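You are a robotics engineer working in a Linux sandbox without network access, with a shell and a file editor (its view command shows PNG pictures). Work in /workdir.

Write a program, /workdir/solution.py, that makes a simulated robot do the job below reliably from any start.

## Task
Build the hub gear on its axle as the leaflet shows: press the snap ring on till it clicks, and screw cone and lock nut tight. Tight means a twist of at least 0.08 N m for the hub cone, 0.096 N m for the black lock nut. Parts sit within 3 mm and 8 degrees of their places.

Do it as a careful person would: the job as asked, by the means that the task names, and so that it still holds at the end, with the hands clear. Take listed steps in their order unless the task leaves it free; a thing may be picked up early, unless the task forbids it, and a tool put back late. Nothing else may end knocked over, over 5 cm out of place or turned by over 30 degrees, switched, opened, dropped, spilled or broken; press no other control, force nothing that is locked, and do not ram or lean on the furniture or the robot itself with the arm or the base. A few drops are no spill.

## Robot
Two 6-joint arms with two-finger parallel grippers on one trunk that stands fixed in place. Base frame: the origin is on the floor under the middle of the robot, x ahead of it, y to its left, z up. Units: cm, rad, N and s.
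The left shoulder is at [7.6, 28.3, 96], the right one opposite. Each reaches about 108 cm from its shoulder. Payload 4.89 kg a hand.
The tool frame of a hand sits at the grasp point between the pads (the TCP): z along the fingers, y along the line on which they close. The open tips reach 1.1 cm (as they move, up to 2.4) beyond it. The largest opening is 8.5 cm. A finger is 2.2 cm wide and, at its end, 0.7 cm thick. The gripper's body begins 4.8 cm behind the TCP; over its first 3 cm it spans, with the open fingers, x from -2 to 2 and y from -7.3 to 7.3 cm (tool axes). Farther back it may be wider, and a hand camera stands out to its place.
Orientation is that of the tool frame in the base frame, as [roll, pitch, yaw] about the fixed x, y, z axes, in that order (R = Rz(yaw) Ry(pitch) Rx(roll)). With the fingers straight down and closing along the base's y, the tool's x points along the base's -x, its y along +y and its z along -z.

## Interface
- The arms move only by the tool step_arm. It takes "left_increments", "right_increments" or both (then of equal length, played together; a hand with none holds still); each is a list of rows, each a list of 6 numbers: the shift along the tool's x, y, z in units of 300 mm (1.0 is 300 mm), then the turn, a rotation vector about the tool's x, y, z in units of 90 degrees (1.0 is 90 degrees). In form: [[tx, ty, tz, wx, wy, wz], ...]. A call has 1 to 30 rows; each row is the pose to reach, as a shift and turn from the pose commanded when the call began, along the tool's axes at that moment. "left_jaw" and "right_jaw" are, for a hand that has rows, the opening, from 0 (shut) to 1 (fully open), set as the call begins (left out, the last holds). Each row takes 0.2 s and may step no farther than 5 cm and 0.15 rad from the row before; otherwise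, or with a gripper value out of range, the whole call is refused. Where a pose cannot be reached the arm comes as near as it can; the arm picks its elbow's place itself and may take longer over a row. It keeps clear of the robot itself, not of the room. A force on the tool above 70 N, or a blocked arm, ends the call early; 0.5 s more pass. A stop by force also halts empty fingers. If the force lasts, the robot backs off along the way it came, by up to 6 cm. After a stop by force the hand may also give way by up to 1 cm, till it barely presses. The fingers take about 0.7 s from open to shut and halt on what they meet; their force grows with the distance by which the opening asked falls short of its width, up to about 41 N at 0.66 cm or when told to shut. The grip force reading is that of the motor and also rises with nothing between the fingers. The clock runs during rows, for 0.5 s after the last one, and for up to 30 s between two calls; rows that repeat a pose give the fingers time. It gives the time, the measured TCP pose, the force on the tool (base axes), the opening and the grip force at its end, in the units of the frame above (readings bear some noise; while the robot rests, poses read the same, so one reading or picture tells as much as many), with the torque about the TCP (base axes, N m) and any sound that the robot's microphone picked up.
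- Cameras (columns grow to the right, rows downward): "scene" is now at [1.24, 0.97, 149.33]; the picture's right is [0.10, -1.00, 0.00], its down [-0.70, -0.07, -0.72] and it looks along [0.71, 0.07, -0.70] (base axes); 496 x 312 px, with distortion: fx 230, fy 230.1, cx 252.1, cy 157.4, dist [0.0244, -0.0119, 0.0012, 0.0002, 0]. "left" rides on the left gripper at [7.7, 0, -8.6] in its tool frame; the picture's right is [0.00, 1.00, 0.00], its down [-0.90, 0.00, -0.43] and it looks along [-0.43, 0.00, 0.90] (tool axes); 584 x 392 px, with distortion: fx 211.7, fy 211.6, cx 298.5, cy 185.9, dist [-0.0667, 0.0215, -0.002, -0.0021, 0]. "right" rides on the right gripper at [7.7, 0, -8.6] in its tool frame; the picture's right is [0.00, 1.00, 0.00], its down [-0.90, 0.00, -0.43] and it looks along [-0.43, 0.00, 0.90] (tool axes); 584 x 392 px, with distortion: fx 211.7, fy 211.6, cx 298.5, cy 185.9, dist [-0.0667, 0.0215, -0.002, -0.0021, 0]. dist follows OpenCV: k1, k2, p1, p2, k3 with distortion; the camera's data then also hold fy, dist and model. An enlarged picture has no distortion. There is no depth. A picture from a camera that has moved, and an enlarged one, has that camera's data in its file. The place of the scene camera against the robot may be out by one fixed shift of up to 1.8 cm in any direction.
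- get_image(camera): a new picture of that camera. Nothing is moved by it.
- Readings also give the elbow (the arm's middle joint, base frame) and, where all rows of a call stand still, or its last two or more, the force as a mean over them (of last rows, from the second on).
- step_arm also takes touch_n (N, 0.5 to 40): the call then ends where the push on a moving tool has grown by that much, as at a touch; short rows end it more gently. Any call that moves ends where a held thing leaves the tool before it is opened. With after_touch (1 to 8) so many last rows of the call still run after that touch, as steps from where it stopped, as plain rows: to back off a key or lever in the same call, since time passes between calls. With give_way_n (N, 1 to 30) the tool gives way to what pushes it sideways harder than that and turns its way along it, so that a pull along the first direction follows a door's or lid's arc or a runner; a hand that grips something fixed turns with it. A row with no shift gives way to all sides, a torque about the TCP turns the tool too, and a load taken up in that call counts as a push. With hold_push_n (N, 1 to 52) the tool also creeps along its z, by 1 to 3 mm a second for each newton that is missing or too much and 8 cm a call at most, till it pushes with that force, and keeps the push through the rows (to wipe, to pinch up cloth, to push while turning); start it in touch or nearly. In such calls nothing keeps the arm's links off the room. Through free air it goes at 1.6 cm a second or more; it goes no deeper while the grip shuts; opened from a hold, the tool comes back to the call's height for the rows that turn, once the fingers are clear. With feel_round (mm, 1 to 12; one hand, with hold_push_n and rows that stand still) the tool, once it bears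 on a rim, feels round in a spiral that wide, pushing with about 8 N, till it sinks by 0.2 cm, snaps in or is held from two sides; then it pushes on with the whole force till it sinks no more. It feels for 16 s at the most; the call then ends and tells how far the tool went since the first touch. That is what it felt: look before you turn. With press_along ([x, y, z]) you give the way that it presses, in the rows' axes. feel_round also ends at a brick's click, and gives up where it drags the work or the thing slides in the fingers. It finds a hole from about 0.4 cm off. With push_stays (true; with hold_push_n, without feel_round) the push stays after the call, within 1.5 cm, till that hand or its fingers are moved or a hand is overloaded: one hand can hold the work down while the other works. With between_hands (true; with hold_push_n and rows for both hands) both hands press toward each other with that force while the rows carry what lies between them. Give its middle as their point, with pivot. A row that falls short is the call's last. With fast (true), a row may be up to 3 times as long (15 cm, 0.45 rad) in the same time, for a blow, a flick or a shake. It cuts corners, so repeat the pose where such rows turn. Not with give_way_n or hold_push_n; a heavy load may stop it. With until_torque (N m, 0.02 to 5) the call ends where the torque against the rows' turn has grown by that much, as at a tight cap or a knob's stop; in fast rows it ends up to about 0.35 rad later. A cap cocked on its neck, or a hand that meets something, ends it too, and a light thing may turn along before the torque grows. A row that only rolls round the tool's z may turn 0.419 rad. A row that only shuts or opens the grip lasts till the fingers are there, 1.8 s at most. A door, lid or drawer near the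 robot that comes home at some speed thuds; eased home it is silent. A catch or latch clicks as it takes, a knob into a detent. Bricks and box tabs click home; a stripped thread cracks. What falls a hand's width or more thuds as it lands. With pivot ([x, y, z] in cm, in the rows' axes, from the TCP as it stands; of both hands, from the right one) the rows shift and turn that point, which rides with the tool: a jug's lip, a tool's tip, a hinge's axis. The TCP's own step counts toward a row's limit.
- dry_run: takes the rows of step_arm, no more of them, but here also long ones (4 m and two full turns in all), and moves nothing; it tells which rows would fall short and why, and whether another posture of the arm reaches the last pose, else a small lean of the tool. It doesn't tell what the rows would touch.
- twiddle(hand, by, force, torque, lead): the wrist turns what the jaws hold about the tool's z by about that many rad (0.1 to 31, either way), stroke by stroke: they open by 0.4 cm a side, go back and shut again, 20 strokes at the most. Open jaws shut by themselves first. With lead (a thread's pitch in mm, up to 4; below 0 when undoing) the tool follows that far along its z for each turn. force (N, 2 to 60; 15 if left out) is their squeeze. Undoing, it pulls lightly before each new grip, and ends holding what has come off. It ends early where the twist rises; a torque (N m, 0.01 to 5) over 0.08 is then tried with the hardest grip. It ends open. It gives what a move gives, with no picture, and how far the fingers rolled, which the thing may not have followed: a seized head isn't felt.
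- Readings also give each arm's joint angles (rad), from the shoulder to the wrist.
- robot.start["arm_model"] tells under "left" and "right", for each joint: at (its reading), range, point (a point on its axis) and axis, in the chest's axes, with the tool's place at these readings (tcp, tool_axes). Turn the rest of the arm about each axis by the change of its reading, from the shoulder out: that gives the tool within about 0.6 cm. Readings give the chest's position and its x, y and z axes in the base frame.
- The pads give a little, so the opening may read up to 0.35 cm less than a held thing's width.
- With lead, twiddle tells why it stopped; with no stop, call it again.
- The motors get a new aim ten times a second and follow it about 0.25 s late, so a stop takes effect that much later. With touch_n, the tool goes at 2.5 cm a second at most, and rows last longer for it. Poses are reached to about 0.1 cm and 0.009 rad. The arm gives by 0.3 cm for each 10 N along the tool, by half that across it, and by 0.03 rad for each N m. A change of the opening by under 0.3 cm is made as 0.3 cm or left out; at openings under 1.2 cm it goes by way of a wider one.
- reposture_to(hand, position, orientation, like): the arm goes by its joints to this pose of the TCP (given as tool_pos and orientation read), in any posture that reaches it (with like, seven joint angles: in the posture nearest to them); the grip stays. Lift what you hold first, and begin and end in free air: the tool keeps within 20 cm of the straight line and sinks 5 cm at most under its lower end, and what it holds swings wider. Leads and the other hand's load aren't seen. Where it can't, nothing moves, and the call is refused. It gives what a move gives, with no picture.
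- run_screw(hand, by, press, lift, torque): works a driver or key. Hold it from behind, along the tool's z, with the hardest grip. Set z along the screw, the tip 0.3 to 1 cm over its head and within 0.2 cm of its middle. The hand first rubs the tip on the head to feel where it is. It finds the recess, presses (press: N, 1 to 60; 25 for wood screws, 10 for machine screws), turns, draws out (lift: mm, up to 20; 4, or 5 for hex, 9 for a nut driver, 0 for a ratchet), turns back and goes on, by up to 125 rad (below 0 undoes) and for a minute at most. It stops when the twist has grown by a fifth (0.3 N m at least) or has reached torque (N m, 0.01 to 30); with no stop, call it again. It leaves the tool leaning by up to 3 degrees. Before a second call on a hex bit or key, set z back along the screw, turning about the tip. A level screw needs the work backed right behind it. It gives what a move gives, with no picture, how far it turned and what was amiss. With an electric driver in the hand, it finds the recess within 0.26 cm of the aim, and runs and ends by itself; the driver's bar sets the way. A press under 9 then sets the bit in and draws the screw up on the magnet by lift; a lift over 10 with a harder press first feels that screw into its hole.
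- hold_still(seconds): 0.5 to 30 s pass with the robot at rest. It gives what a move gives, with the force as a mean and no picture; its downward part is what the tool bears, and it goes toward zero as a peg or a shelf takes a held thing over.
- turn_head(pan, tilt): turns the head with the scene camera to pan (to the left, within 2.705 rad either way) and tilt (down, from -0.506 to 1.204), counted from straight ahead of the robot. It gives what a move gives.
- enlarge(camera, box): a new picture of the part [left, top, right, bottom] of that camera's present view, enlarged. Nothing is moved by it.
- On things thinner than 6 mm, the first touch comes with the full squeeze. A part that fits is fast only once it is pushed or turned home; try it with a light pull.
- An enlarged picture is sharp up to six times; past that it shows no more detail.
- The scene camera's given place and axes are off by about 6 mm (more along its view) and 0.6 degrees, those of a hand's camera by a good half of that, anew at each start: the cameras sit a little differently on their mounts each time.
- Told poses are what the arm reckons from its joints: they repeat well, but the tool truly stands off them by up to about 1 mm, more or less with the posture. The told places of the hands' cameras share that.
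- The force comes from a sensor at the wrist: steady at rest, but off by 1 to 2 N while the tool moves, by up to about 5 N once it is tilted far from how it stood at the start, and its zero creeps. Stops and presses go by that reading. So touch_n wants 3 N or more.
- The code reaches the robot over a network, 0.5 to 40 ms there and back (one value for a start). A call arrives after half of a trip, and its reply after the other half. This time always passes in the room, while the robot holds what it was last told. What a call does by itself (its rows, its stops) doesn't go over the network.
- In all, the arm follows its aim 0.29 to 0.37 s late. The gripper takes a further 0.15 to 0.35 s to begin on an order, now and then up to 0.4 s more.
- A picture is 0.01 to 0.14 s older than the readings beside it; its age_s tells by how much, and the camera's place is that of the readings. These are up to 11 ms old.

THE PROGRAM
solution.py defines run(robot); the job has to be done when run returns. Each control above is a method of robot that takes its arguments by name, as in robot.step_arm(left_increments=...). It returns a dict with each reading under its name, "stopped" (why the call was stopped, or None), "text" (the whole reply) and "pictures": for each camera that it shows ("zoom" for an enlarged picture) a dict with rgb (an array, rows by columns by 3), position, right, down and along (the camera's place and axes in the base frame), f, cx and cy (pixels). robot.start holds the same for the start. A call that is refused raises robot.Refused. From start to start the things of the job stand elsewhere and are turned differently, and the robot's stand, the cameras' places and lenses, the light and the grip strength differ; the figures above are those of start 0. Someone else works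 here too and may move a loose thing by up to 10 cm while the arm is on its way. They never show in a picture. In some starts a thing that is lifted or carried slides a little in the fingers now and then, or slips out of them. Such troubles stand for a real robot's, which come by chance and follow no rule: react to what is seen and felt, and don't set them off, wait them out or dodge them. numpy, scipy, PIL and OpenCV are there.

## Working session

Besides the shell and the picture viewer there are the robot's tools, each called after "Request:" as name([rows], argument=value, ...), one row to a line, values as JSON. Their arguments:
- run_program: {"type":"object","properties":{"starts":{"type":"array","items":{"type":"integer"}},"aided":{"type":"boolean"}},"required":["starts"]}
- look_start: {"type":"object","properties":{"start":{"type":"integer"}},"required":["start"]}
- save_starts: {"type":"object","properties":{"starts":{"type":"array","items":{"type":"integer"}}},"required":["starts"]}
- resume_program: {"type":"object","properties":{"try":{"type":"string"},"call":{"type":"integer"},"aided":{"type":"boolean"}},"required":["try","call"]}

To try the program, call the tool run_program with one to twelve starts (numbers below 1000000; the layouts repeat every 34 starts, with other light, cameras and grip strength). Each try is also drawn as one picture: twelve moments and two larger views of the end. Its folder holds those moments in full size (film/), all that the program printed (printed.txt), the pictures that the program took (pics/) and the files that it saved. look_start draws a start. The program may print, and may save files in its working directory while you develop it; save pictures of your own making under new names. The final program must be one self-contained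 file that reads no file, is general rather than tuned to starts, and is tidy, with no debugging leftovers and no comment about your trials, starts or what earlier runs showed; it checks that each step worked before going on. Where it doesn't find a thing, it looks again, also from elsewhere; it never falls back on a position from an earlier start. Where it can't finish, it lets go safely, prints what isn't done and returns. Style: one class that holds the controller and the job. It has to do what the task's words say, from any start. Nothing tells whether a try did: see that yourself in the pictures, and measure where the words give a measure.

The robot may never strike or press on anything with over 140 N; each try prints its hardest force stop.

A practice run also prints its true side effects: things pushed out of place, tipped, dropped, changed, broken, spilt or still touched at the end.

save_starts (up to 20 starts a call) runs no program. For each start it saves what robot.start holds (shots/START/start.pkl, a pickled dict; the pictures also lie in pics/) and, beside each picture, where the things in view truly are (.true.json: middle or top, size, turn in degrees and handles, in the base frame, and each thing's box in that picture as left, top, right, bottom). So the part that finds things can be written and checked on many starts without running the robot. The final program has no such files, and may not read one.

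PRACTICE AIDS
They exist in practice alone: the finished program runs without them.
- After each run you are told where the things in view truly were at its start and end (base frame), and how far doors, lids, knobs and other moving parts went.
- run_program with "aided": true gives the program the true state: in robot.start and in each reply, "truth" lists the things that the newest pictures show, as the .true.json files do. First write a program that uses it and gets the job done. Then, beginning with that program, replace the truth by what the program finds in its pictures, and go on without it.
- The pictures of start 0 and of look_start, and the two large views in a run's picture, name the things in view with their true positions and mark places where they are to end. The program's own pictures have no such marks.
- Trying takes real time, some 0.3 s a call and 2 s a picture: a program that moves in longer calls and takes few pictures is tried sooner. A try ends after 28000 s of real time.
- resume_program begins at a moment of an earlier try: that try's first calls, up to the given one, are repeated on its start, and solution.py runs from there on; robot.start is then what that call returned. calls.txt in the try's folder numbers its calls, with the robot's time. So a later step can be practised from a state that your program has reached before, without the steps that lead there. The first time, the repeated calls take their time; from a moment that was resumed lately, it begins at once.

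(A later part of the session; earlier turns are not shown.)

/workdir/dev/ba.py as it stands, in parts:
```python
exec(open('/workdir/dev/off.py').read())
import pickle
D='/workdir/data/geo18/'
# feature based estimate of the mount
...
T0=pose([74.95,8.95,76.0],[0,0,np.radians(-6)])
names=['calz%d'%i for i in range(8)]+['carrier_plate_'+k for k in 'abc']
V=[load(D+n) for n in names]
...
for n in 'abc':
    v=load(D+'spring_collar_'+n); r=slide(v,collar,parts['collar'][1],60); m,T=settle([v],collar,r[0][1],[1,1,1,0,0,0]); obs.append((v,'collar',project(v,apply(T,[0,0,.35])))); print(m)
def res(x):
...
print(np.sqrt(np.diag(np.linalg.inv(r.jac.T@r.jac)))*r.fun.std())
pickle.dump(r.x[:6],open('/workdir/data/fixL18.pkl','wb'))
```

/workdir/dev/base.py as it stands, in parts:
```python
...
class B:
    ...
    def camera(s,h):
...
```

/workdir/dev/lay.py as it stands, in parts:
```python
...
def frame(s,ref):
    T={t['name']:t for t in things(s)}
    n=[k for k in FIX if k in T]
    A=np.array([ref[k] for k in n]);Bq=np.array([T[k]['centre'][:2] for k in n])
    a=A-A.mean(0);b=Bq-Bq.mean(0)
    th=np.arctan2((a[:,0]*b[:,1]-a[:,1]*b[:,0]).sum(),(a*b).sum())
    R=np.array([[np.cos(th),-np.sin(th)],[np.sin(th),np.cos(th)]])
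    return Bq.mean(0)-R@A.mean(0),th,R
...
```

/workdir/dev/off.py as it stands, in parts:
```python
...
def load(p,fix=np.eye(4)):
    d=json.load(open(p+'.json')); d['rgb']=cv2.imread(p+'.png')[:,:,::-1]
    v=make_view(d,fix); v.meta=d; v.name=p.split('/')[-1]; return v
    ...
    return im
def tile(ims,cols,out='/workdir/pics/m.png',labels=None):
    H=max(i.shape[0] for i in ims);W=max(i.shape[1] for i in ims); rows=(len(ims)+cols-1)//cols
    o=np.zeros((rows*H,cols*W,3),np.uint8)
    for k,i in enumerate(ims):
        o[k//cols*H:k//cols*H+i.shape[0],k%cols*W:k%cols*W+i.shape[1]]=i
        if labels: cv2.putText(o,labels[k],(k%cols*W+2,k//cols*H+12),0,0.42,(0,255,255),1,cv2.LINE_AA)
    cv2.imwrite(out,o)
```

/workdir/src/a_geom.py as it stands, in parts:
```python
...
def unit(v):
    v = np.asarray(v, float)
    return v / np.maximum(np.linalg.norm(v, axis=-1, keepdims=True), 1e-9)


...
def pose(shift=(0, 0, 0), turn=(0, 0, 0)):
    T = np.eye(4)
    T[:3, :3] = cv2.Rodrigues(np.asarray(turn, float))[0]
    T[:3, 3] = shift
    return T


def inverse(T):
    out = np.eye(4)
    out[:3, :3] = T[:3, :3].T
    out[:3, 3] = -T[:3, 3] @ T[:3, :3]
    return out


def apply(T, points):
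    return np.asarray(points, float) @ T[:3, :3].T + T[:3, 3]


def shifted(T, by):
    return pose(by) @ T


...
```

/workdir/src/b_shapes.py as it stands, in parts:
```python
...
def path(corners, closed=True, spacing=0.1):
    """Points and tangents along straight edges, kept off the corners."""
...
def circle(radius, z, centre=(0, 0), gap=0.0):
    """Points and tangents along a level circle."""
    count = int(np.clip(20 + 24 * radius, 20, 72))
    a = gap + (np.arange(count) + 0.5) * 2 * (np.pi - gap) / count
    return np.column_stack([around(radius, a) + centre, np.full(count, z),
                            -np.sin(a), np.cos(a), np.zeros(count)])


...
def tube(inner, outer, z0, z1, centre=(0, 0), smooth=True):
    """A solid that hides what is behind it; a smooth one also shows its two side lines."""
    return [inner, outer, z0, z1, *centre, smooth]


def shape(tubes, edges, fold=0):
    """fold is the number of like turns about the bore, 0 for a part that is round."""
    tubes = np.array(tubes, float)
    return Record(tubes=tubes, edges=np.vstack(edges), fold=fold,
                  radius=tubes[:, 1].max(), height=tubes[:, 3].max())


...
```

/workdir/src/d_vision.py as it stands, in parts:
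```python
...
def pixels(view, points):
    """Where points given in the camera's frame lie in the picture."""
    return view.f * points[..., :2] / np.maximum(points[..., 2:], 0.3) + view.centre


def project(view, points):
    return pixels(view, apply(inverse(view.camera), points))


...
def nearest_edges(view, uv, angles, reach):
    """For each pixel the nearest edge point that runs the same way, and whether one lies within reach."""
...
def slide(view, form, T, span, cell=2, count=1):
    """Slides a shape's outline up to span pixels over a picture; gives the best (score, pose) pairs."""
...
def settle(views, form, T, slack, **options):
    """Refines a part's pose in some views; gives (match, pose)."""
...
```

```bash
cd /workdir; cat > dev/prof.py <<'E'
exec(open('/workdir/dev/off.py').read())
import pickle
sys.path.insert(0,'/workdir/dev'); import lay
D='/workdir/data/geo18/'
o,th,Rb=lay.frame(18,lay.ref)
W=lambda x,y,z:np.r_[o+Rb@[x,y],z]
S=lambda tubes,cs:shape(tubes,[circle(*c) for c in cs])
parts={
'gear_ring':('L',W(6.48,24.42,75.2),S([tube(2.4,2.85,0,2.2)],[(2.85,2.15),(2.85,0),(2.42,2.1)])),
'spring_collar':('L',W(-3.867,26.677,76.0),S([tube(.45,.78,0,.4)],[(.78,.36),(.47,.3)])),
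'sun_gear':('L',W(7.885,15.421,75.6),S([tube(.45,.6,0,1,smooth=False)],[(.46,1)])),
'clutch':('L',W(.472,15.688,75.8),S([tube(.45,.85,0,.9)],[(.85,.85),(.58,.9)])),
'planet_gear':('L',W(-6.556,21.365,75.6),S([tube(.23,.6,0,1,smooth=False)],[(.245,1)])),
'carrier_plate':('L',W(-.099,8.372,76.0),S([tube(.45,2.2,0,.3),tube(.45,.8,.3,.9)],[(2.2,.3),(.8,.85)])),
'planet_carrier':('L',np.array([64.3,0,75.2]),S([tube(.5,2.85,.7,1)],[(2.85,1),(.58,1)])),
'clutch_spring':('L',np.array([91.9,25.2,74]),S([tube(.5,.7,0,1.4)],[(.7,1.35),(.52,1.35)])),
'ball_ring':('R',W(6.98,-12.09,75.2),S([tube(1.7,2.9,.4,.85),tube(2.4,2.9,.85,1.35)],[(2.9,1.3),(1.7,.8)])),
'hub_sprocket':('R',W(-3.212,-13.322,75.7),S([tube(1.6,2.1,0,.9)],[(2.1,.85),(1.66,.8)])),
'ball_cage':('R',W(7.31,-20.897,76.0),S([tube(1.8,2.35,.15,.35)],[(2.35,.3),(1.8,.3)])),
'lock_washer':('R',W(-7.588,-24.639,76.1),S([tube(.47,.98,0,.2)],[(.98,.16),(.58,.2)])),
'driver':('R',np.array([82.4,-30.1,75.2]),S([tube(.9,2.5,.4,.7),tube(.9,1.6,.7,2.3)],[(2.5,.66),(1.6,2.2),(1.1,2.3)])),
'snap_ring':('R',W(-1.3,-22.5,76.0),S([tube(1.6,2.1,0,.4)],[(2.1,.4),(1.62,.4)])),
'nut':('R',W(-6.7,-30.1,75.6),S([tube(.47,.7,0,.8,smooth=False)],[(.52,.8)])),
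}
fix={'L':pickle.load(open('/workdir/data/fixL18.pkl','rb')),'R':np.zeros(6)}
V={k:[load(D+k+'_'+n) for n in 'abc'] for k in parts}
def align(k,span):
    h,X,form=parts[k]; out=[]
    for v in V[k]:
        v.camera=v.told@pose(fix[h][:3],fix[h][3:])
        r=slide(v,form,pose(X),span,cell=1 if span<15 else 2)
        m,T=settle([v],form,r[0][1],[1,1,0,0,0,0]); out.append((v,T,m))
    return out
for it in range(3):
  for h in 'LR':
    obs=[(v,parts[k][1]+[0,0,parts[k][2].height*.8],project(v,apply(T,[0,0,parts[k][2].height*.8]))) for k in parts if parts[k][0]==h and k not in('nut','snap_ring','clutch_spring') for v,T,m in align(k,40 if it==0 else 12) if m>.35]
    def res(x):
        o=[]
        for v,X,uv in obs:
            q=apply(inverse(v.told@pose(x[:3],x[3:6])),X); o+=list((pixels(v,q)-uv)*q[2]/v.f)
        return np.array(o)
    r=least_squares(res,fix[h],loss='cauchy',f_scale=.04); fix[h]=r.x; print(h,r.x,len(obs),np.median(np.abs(r.fun)))
pickle.dump(fix,open('/workdir/data/fix18.pkl','wb'))
import matplotlib; matplotlib.use('Agg'); import matplotlib.pyplot as plt
fig,ax=plt.subplots(5,3,figsize=(18,19))
for a,k in zip(ax.ravel(),parts):
    h,X,form=parts[k]; al=align(k,12 if k not in('nut','snap_ring') else 30); print(k,[((T[:3,3]-X)[:2].round(2).tolist(),round(float(m),2)) for v,T,m in al])
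    rs=np.arange(.15,form.radius+.3,.01); zs=np.arange(-.25,form.height+.25,.01); im=np.zeros((len(zs),len(rs),3))
    an=np.arange(72)*np.pi/36
    for c,(v,T,m) in enumerate(al):
        for i,z in enumerate(zs):
            p=np.stack([rs[:,None]*np.cos(an),rs[:,None]*np.sin(an),np.full((len(rs),72),z)],-1).reshape(-1,3)
            t=np.tile(np.c_[-np.sin(an),np.cos(an),0*an],(len(rs),1))
            uv=project(v,apply(T,p)); d=project(v,apply(T,p+.01*t))-uv
            im[i,:,c]=nearest_edges(v,uv,np.arctan2(d[:,0],-d[:,1]),1.2)[1].reshape(len(rs),72).mean(1)
    a.imshow(np.clip(im*1.7,0,1)**1.5,origin='lower',extent=[rs[0]-.005,rs[-1]+.005,zs[0]-.005,zs[-1]+.005],aspect='auto'); a.set_title(k); a.minorticks_on()
plt.tight_layout(); plt.savefig('/workdir/pics/m.png',dpi=100)
E
python3 dev/prof.py
```

```text
L [-0.091  0.143  0.669 -0.003 -0.004  0.005] 21 0.014485385014764542
R [-0.33  -0.181  0.423  0.001  0.003  0.008] 11 0.014207655007591188
L [-0.119  0.149  0.668 -0.003 -0.003  0.006] 21 0.013210213654554007
R [-0.324 -0.106  0.482  0.003  0.003  0.007] 15 0.02448645628803934
L [-0.102  0.146  0.672 -0.003 -0.004  0.004] 21 0.012175994891655093
R [-0.26  -0.092  0.458  0.004 -0.     0.007] 15 0.016987586581661704Traceback (most recent call last):
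  File "/workdir/dev/prof.py", line 44, in <module>
    import matplotlib; matplotlib.use('Agg'); import matplotlib.pyplot as plt
    ^^^^^^^^^^^^^^^^^
ModuleNotFoundError: No module named 'matplotlib'
```

```bash
cd /workdir; python3 - <<'E'
s=open('dev/prof.py').read()
s=s.replace("import matplotlib; matplotlib.use('Agg'); import matplotlib.pyplot as plt\nfig,ax=plt.subplots(5,3,figsize=(18,19))\nfor a,k in zip(ax.ravel(),parts):","ims=[]\nfor k in parts:")
s=s[:s.index("    a.imshow")]+'''    g=cv2.resize((255*np.clip(im*1.7,0,1)**1.5).astype(np.uint8)[::-1,:,::-1],(600,330))
    for r in np.arange(.2,rs[-1],.2):
        u=int((r-rs[0]+.005)/(len(rs)*.01)*600); g[::6,u]=140; cv2.putText(g,'%.1f'%r,(u-10,326),0,.38,(255,255,255))
    for z in np.arange(0,zs[-1],.2):
        u=int(329-(z-zs[0]+.005)/(len(zs)*.01)*330); g[u,::6]=140; cv2.putText(g,'%.1f'%z,(0,u+4),0,.38,(255,255,255))
    ims.append(g)
tile(ims,3,labels=list(parts))
'''
open('dev/prof.py','w').write(s)
E
python3 dev/prof.py | tail -15
```

```text
gear_ring [([-0.02, -0.02], 0.87), ([-0.02, -0.0], 0.91), ([-0.04, -0.04], 0.88)]
spring_collar [([0.01, 0.01], 0.71), ([0.02, 0.0], 0.66), ([0.01, -0.01], 0.66)]
sun_gear [([-0.06, -0.07], 0.68), ([-0.01, -0.1], 0.42), ([-0.07, 0.03], 0.81)]
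clutch [([0.0, -0.01], 0.69), ([-0.02, 0.02], 0.78), ([0.03, -0.0], 0.65)]
planet_gear [([0.03, 0.03], 0.52), ([0.02, -0.01], 0.8), ([0.04, -0.01], 0.84)]
carrier_plate [([0.0, -0.03], 0.95), ([0.0, 0.01], 0.89), ([-0.02, -0.0], 0.81)]
planet_carrier [([0.0, 0.01], 0.6), ([0.01, 0.02], 0.78), ([0.17, -0.01], 0.71)]
clutch_spring [([-0.14, 0.02], 0.61), ([-0.04, 0.03], 0.72), ([1.06, -0.03], 0.18)]
ball_ring [([-0.03, -0.02], 0.67), ([-0.06, -0.03], 0.72), ([0.08, 0.03], 0.69)]
hub_sprocket [([0.05, 0.05], 0.44), ([0.02, 0.09], 0.45), ([-0.11, 0.01], 0.6)]
ball_cage [([-0.01, 0.01], 0.9), ([-0.01, 0.01], 0.78), ([-0.04, 0.01], 0.66)]
lock_washer [([-0.0, 0.01], 0.71), ([-0.01, -0.01], 0.72), ([-0.03, 0.02], 0.76)]
driver [([0.03, -0.01], 0.51), ([0.07, -0.01], 0.57), ([0.07, -0.1], 0.47)]
snap_ring [([0.04, -0.11], 0.37), ([-0.24, -0.13], 0.42), ([-0.34, -0.14], 0.29)]
nut [([0.15, -0.21], 0.81), ([0.2, -0.22], 0.75), ([0.33, -0.29], 1.0)]
```

View /workdir/pics/m.png

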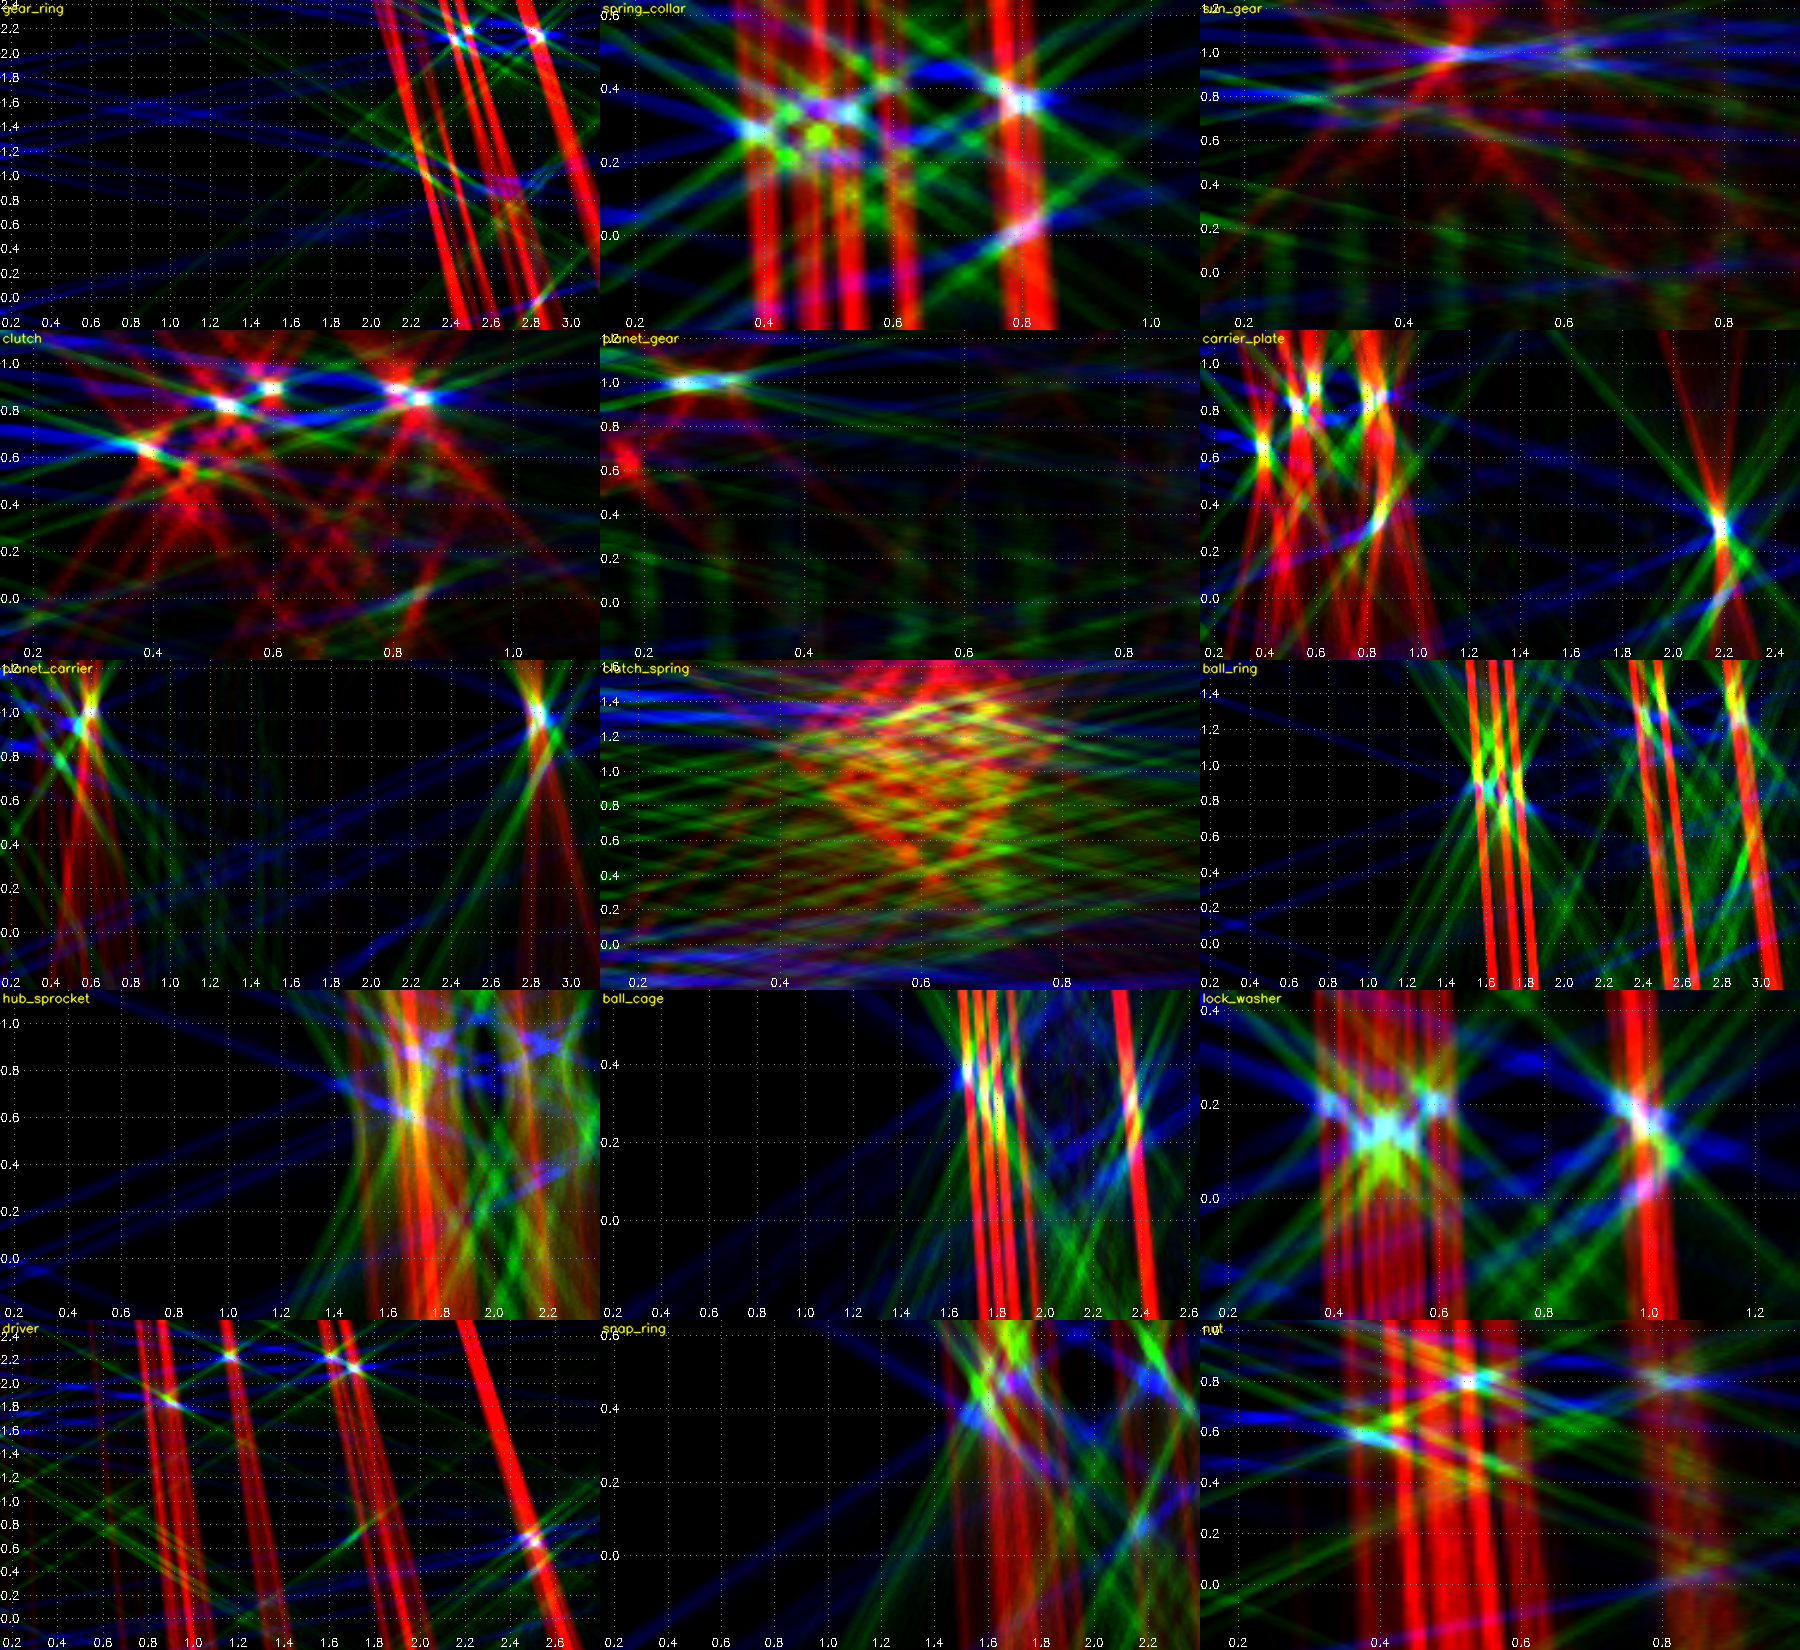

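```bash
cd /workdir; cat >> dev/off.py <<'E'
def ortho(v,T,half,size=440,grid=None,halfy=None):
    """plane z=0 of frame T; x up the page is T's x, right is -y"""
    hy=halfy or half; k=size/(2*half); W=int(2*hy*k)
    a,b=np.meshgrid(hy-(np.arange(W)+.5)/k,half-(np.arange(size)+.5)/k)
    uv=project(v,apply(T,np.stack([b,a,0*a],-1))).astype(np.float32)
    g=cv2.remap(np.ascontiguousarray(v.rgb[:,:,::-1]),uv[...,0],uv[...,1],cv2.INTER_LINEAR)
    g=(255*(g/255.)**.75).astype(np.uint8)
    if grid:
        for t in np.arange(-int(hy/grid),int(hy/grid)+1)*grid:
            u=min(W-1,int((hy-t)*k)); g[::5,u]=(255,255,0); cv2.putText(g,'%g'%round(t,2),(u-8,size-3),0,.35,(255,255,255))
        for t in np.arange(-int(half/grid),int(half/grid)+1)*grid:
            u=min(size-1,int((half-t)*k)); g[u,::5]=(255,255,0); cv2.putText(g,'%g'%round(t,2),(0,u+4),0,.35,(255,255,255))
    return g
def tri(obs):
    A=np.zeros((3,3));b=np.zeros(3)
    for v,uv in obs:
        d=unit(v.camera[:3,:3]@np.r_[(np.array(uv)-v.centre)/v.f,1]); M=np.eye(3)-np.outer(d,d); A+=M; b+=M@v.camera[:3,3]
    return np.linalg.solve(A,b)
E
cat > dev/g18.py <<'E'
exec(open('/workdir/dev/off.py').read())
import pickle
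sys.path.insert(0,'/workdir/dev'); import lay
D='/workdir/data/geo18/'
o,th,Rb=lay.frame(18,lay.ref); th+=np.radians(.27)
W=lambda x,y,z:np.r_[o+Rb@[x,y],z]
fx=pickle.load(open('/workdir/data/fix18.pkl','rb'))
L=lambda n:load(D+n,pose(fx['L'][:3],fx['L'][3:])); R=lambda n:load(D+n,pose(fx['R'][:3],fx['R'][3:]))
F=lambda p:pose(p,[0,0,th])
E
cat > dev/t.py <<'E'
exec(open('/workdir/dev/g18.py').read())
fl=lambda u,v,c,r:(583-(u-584*c),391-(v-392*r))
top=tri([(L('axle_a'),fl(263,990,0,2)),(L('axle_b'),fl(855.5,886,1,2)),(L('axle_c'),fl(1437.5,829,2,2))]); print(top, Rb.T@(top[:2]-o))
ims=[ortho(L('planet_gear_a'),F(W(-6.556,21.365,76.6)),1,grid=.2),ortho(L('sun_gear_a'),F(W(7.885,15.421,76.6)),1,grid=.2),ortho(L('clutch_a'),F(W(.472,15.688,76.3)),1.8,grid=.5),
ortho(L('planet_carrier_a'),F([64.3,0,77.95]),2,grid=.5),ortho(R('hub_sprocket_a'),F(W(-3.212,-13.322,76.0)),3.7,grid=.5),ortho(R('snap_ring_a'),F(W(-1.3,-22.5,76.4)),2.7,grid=.5),ortho(R('nut_a'),F(W(-6.5,-30.3,76.5)),1.2,grid=.2),ortho(R('ball_cage_a'),F(W(7.31,-20.897,76.35)),2.7,grid=.5)]
side=F([*top[:2],83])@pose(turn=[0,-np.pi/2,0])
ims+=[ortho(L('axle_c'),side,6,grid=1),ortho(L('axle_d'),shifted(side,[0,0,3]),2,grid=.5),ortho(L('axle_e'),shifted(side,[0,0,-5]),2,grid=.5),ortho(L('calz1'),F([*top[:2],77.2]),5,grid=1)]
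tile(ims,4); a=cv2.imread('/workdir/pics/m.png')
b=np.hstack([ortho(L('cal0'),F([*top[:2],75.2])@pose([0,20,0]),20,660,5,26.68)[:,:880],ortho(R('over'),F([*top[:2],75.2])@pose([0,-20,0]),20,660,5,26.68)[:,:880]])
cv2.imwrite('/workdir/pics/m.png',np.vstack([a,b]))
E
python3 dev/t.py
```

```text
[77.725 -1.425 88.085] [ 3.765 -1.699]
```

View /workdir/pics/m.png

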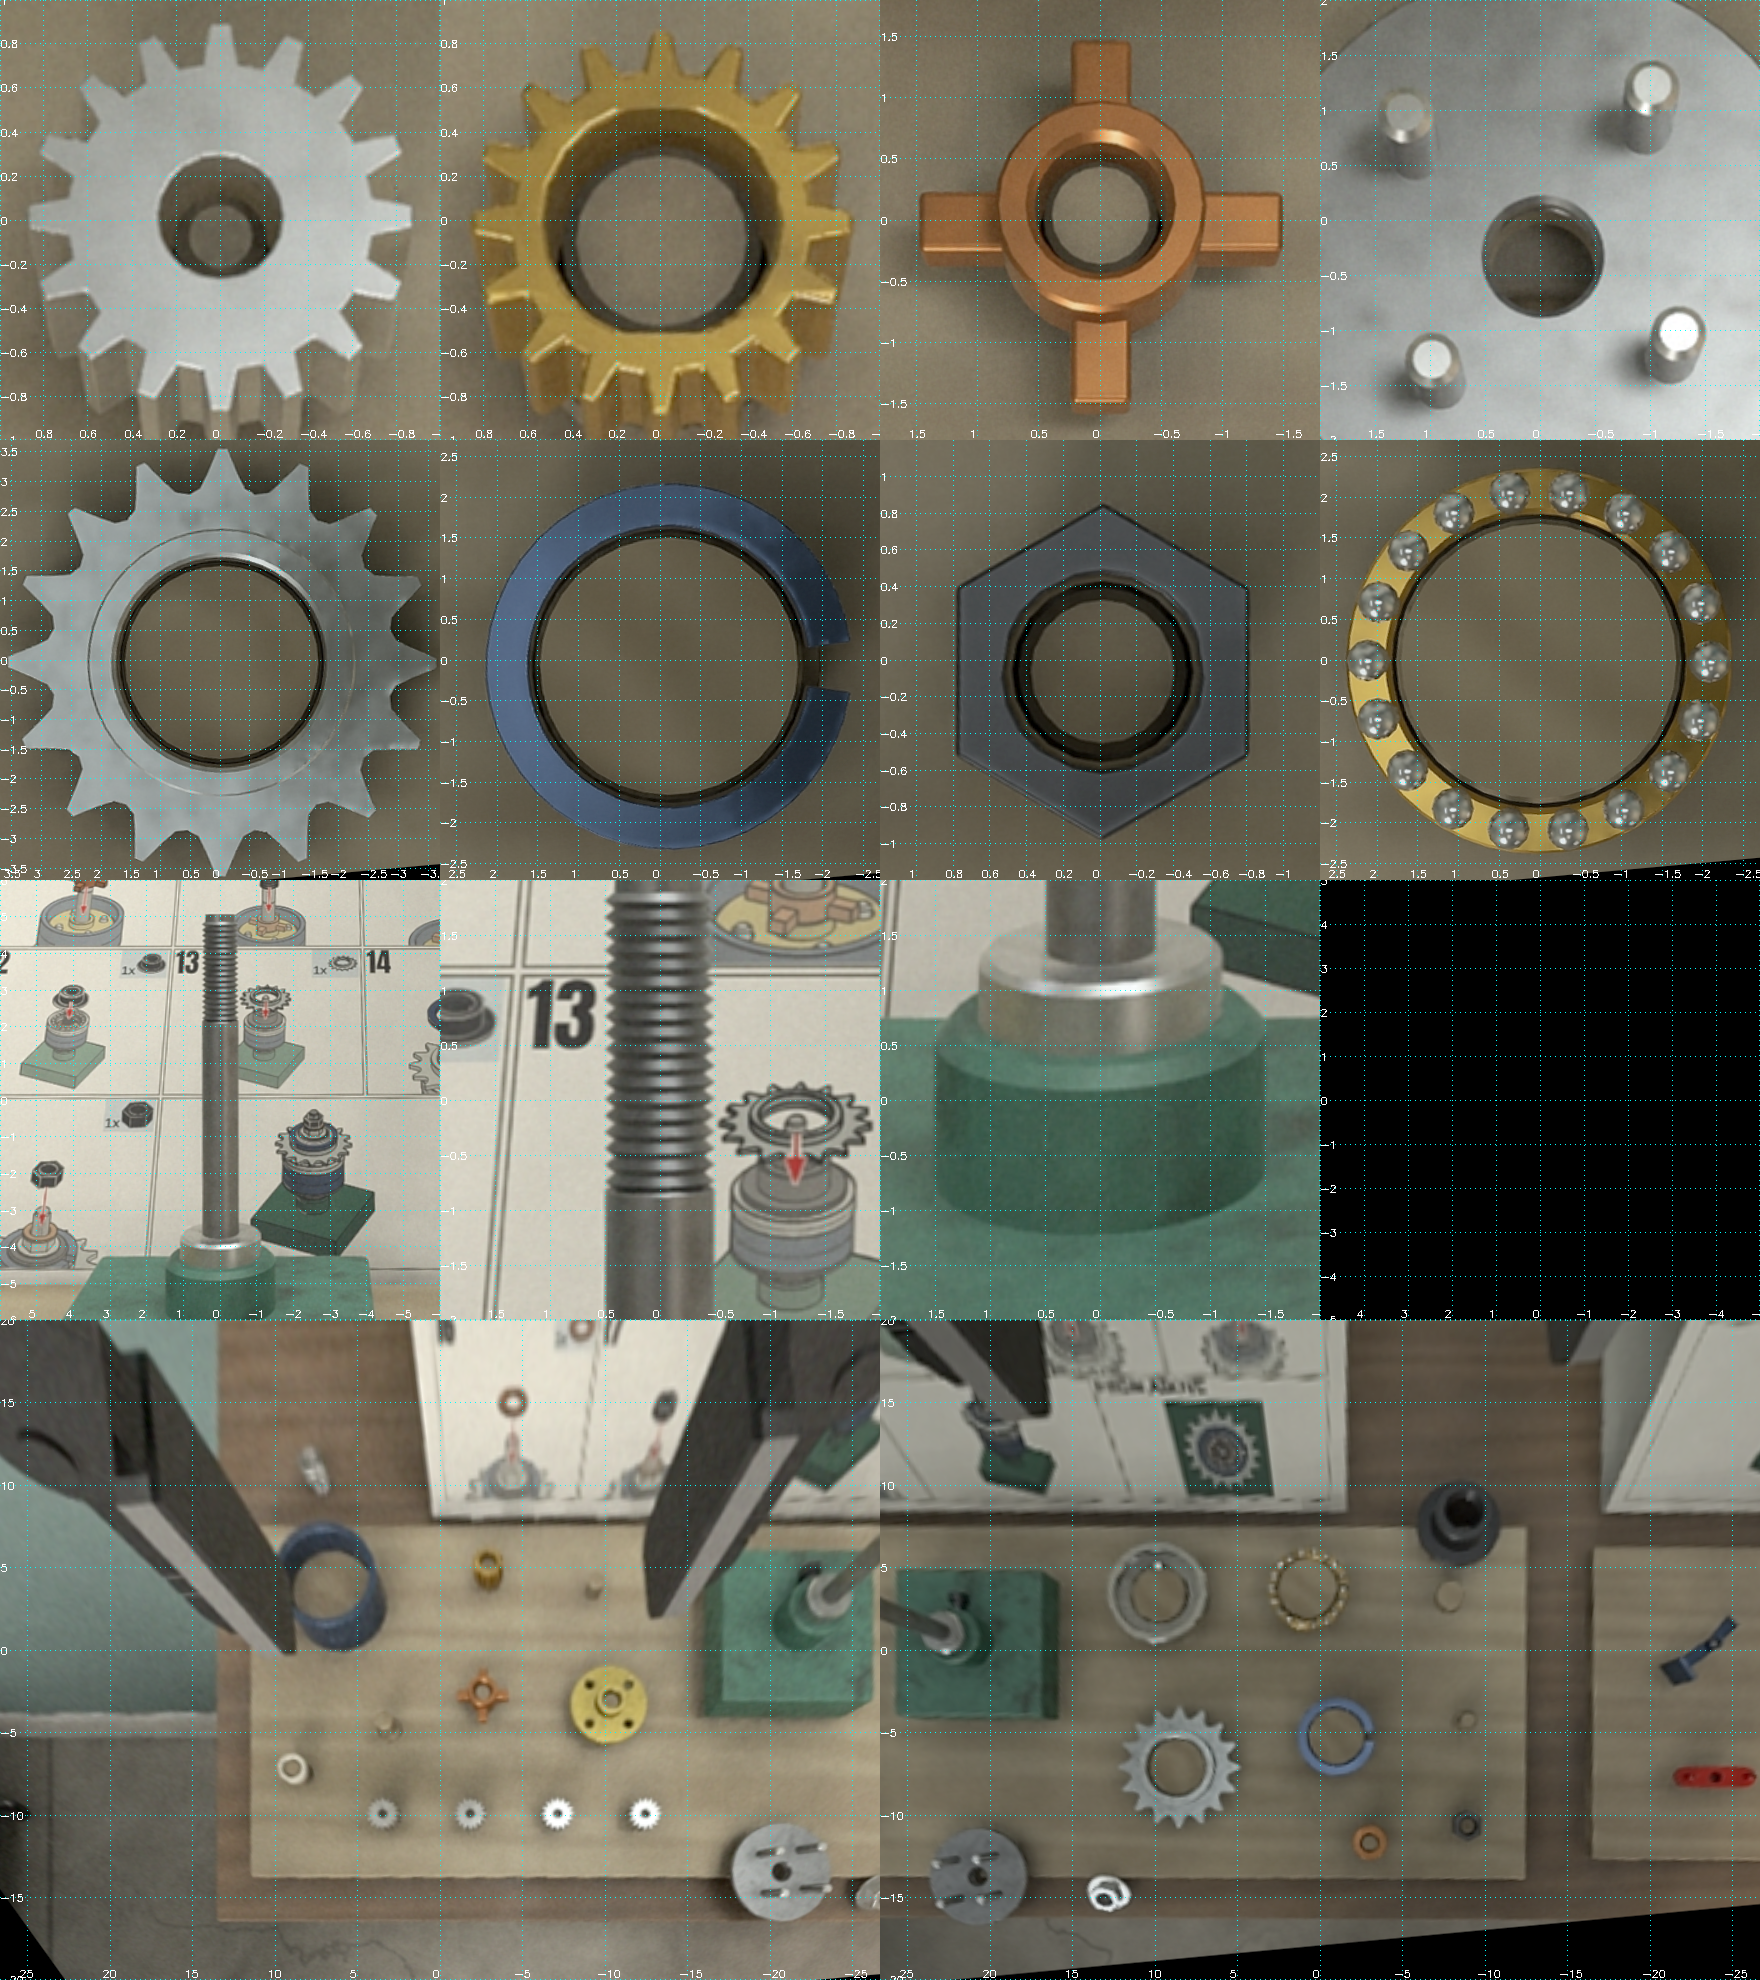

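```bash
cd /workdir; cat > dev/t.py <<'E'
exec(open('/workdir/dev/g18.py').read())
a=np.radians(.27); M=np.array([[np.cos(a),np.sin(a)],[-np.sin(a),np.cos(a)]])
for k,p in dict(carrier=(7.21,9.11),sun=(7.885,15.421),p0=(-6.49,6.374),p1=(-6.517,11.36),p2=(-6.524,16.379),p3=(-6.556,21.365),plate=(-.099,8.372),ring=(6.48,24.42),clutch=(.472,15.688),collar=(-3.867,26.677),ballring=(6.98,-12.09),cage=(7.31,-20.897),driver=(7.05,-29.25),spr=(-3.212,-13.322),snap=(-1.37,-22.61),washer=(-7.588,-24.639),nut=(-6.56,-30.31)).items(): print(k,(M@(np.array(p)-[3.765,-1.699])).round(2),end='; ')
v=R('gripz'); t=v.meta['tool']; T=pose(t['left_tool_pos'],Rotation.from_euler('xyz',t['left_orientation']).as_rotvec())
ims=[ortho(v,T@pose([0,0,-6])@pose(turn=[np.pi/2,0,0])@pose(turn=[0,0,np.pi/2]),10,560,2)]
A=F([77.725,-1.425,75.2])
ims.append(ortho(R('grip'),A@pose([10,20.5,15])@pose(turn=[np.pi/2,0,0])@pose(turn=[0,0,np.pi/2]),20,560,5))
ims.append(ortho(L('axle_b'),shifted(A,[0,0,2.1]),5,560,1))
tile(ims,3)
E
python3 dev/t.py
```

```text
carrier [ 3.5  10.79]; sun [ 4.2 17.1]; p0 [-10.22   8.12]; p1 [-10.22  13.11]; p2 [-10.2   18.13]; p3 [-10.21  23.11]; plate [-3.82 10.09]; ring [ 2.84 26.11]; clutch [-3.21 17.4 ]; collar [-7.5  28.41]; ballring [  3.17 -10.41]; cage [  3.45 -19.21]; driver [  3.16 -27.57]; spr [ -7.03 -11.59]; snap [ -5.23 -20.89]; washer [-11.46 -22.89]; nut [-10.46 -28.56]; 
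```

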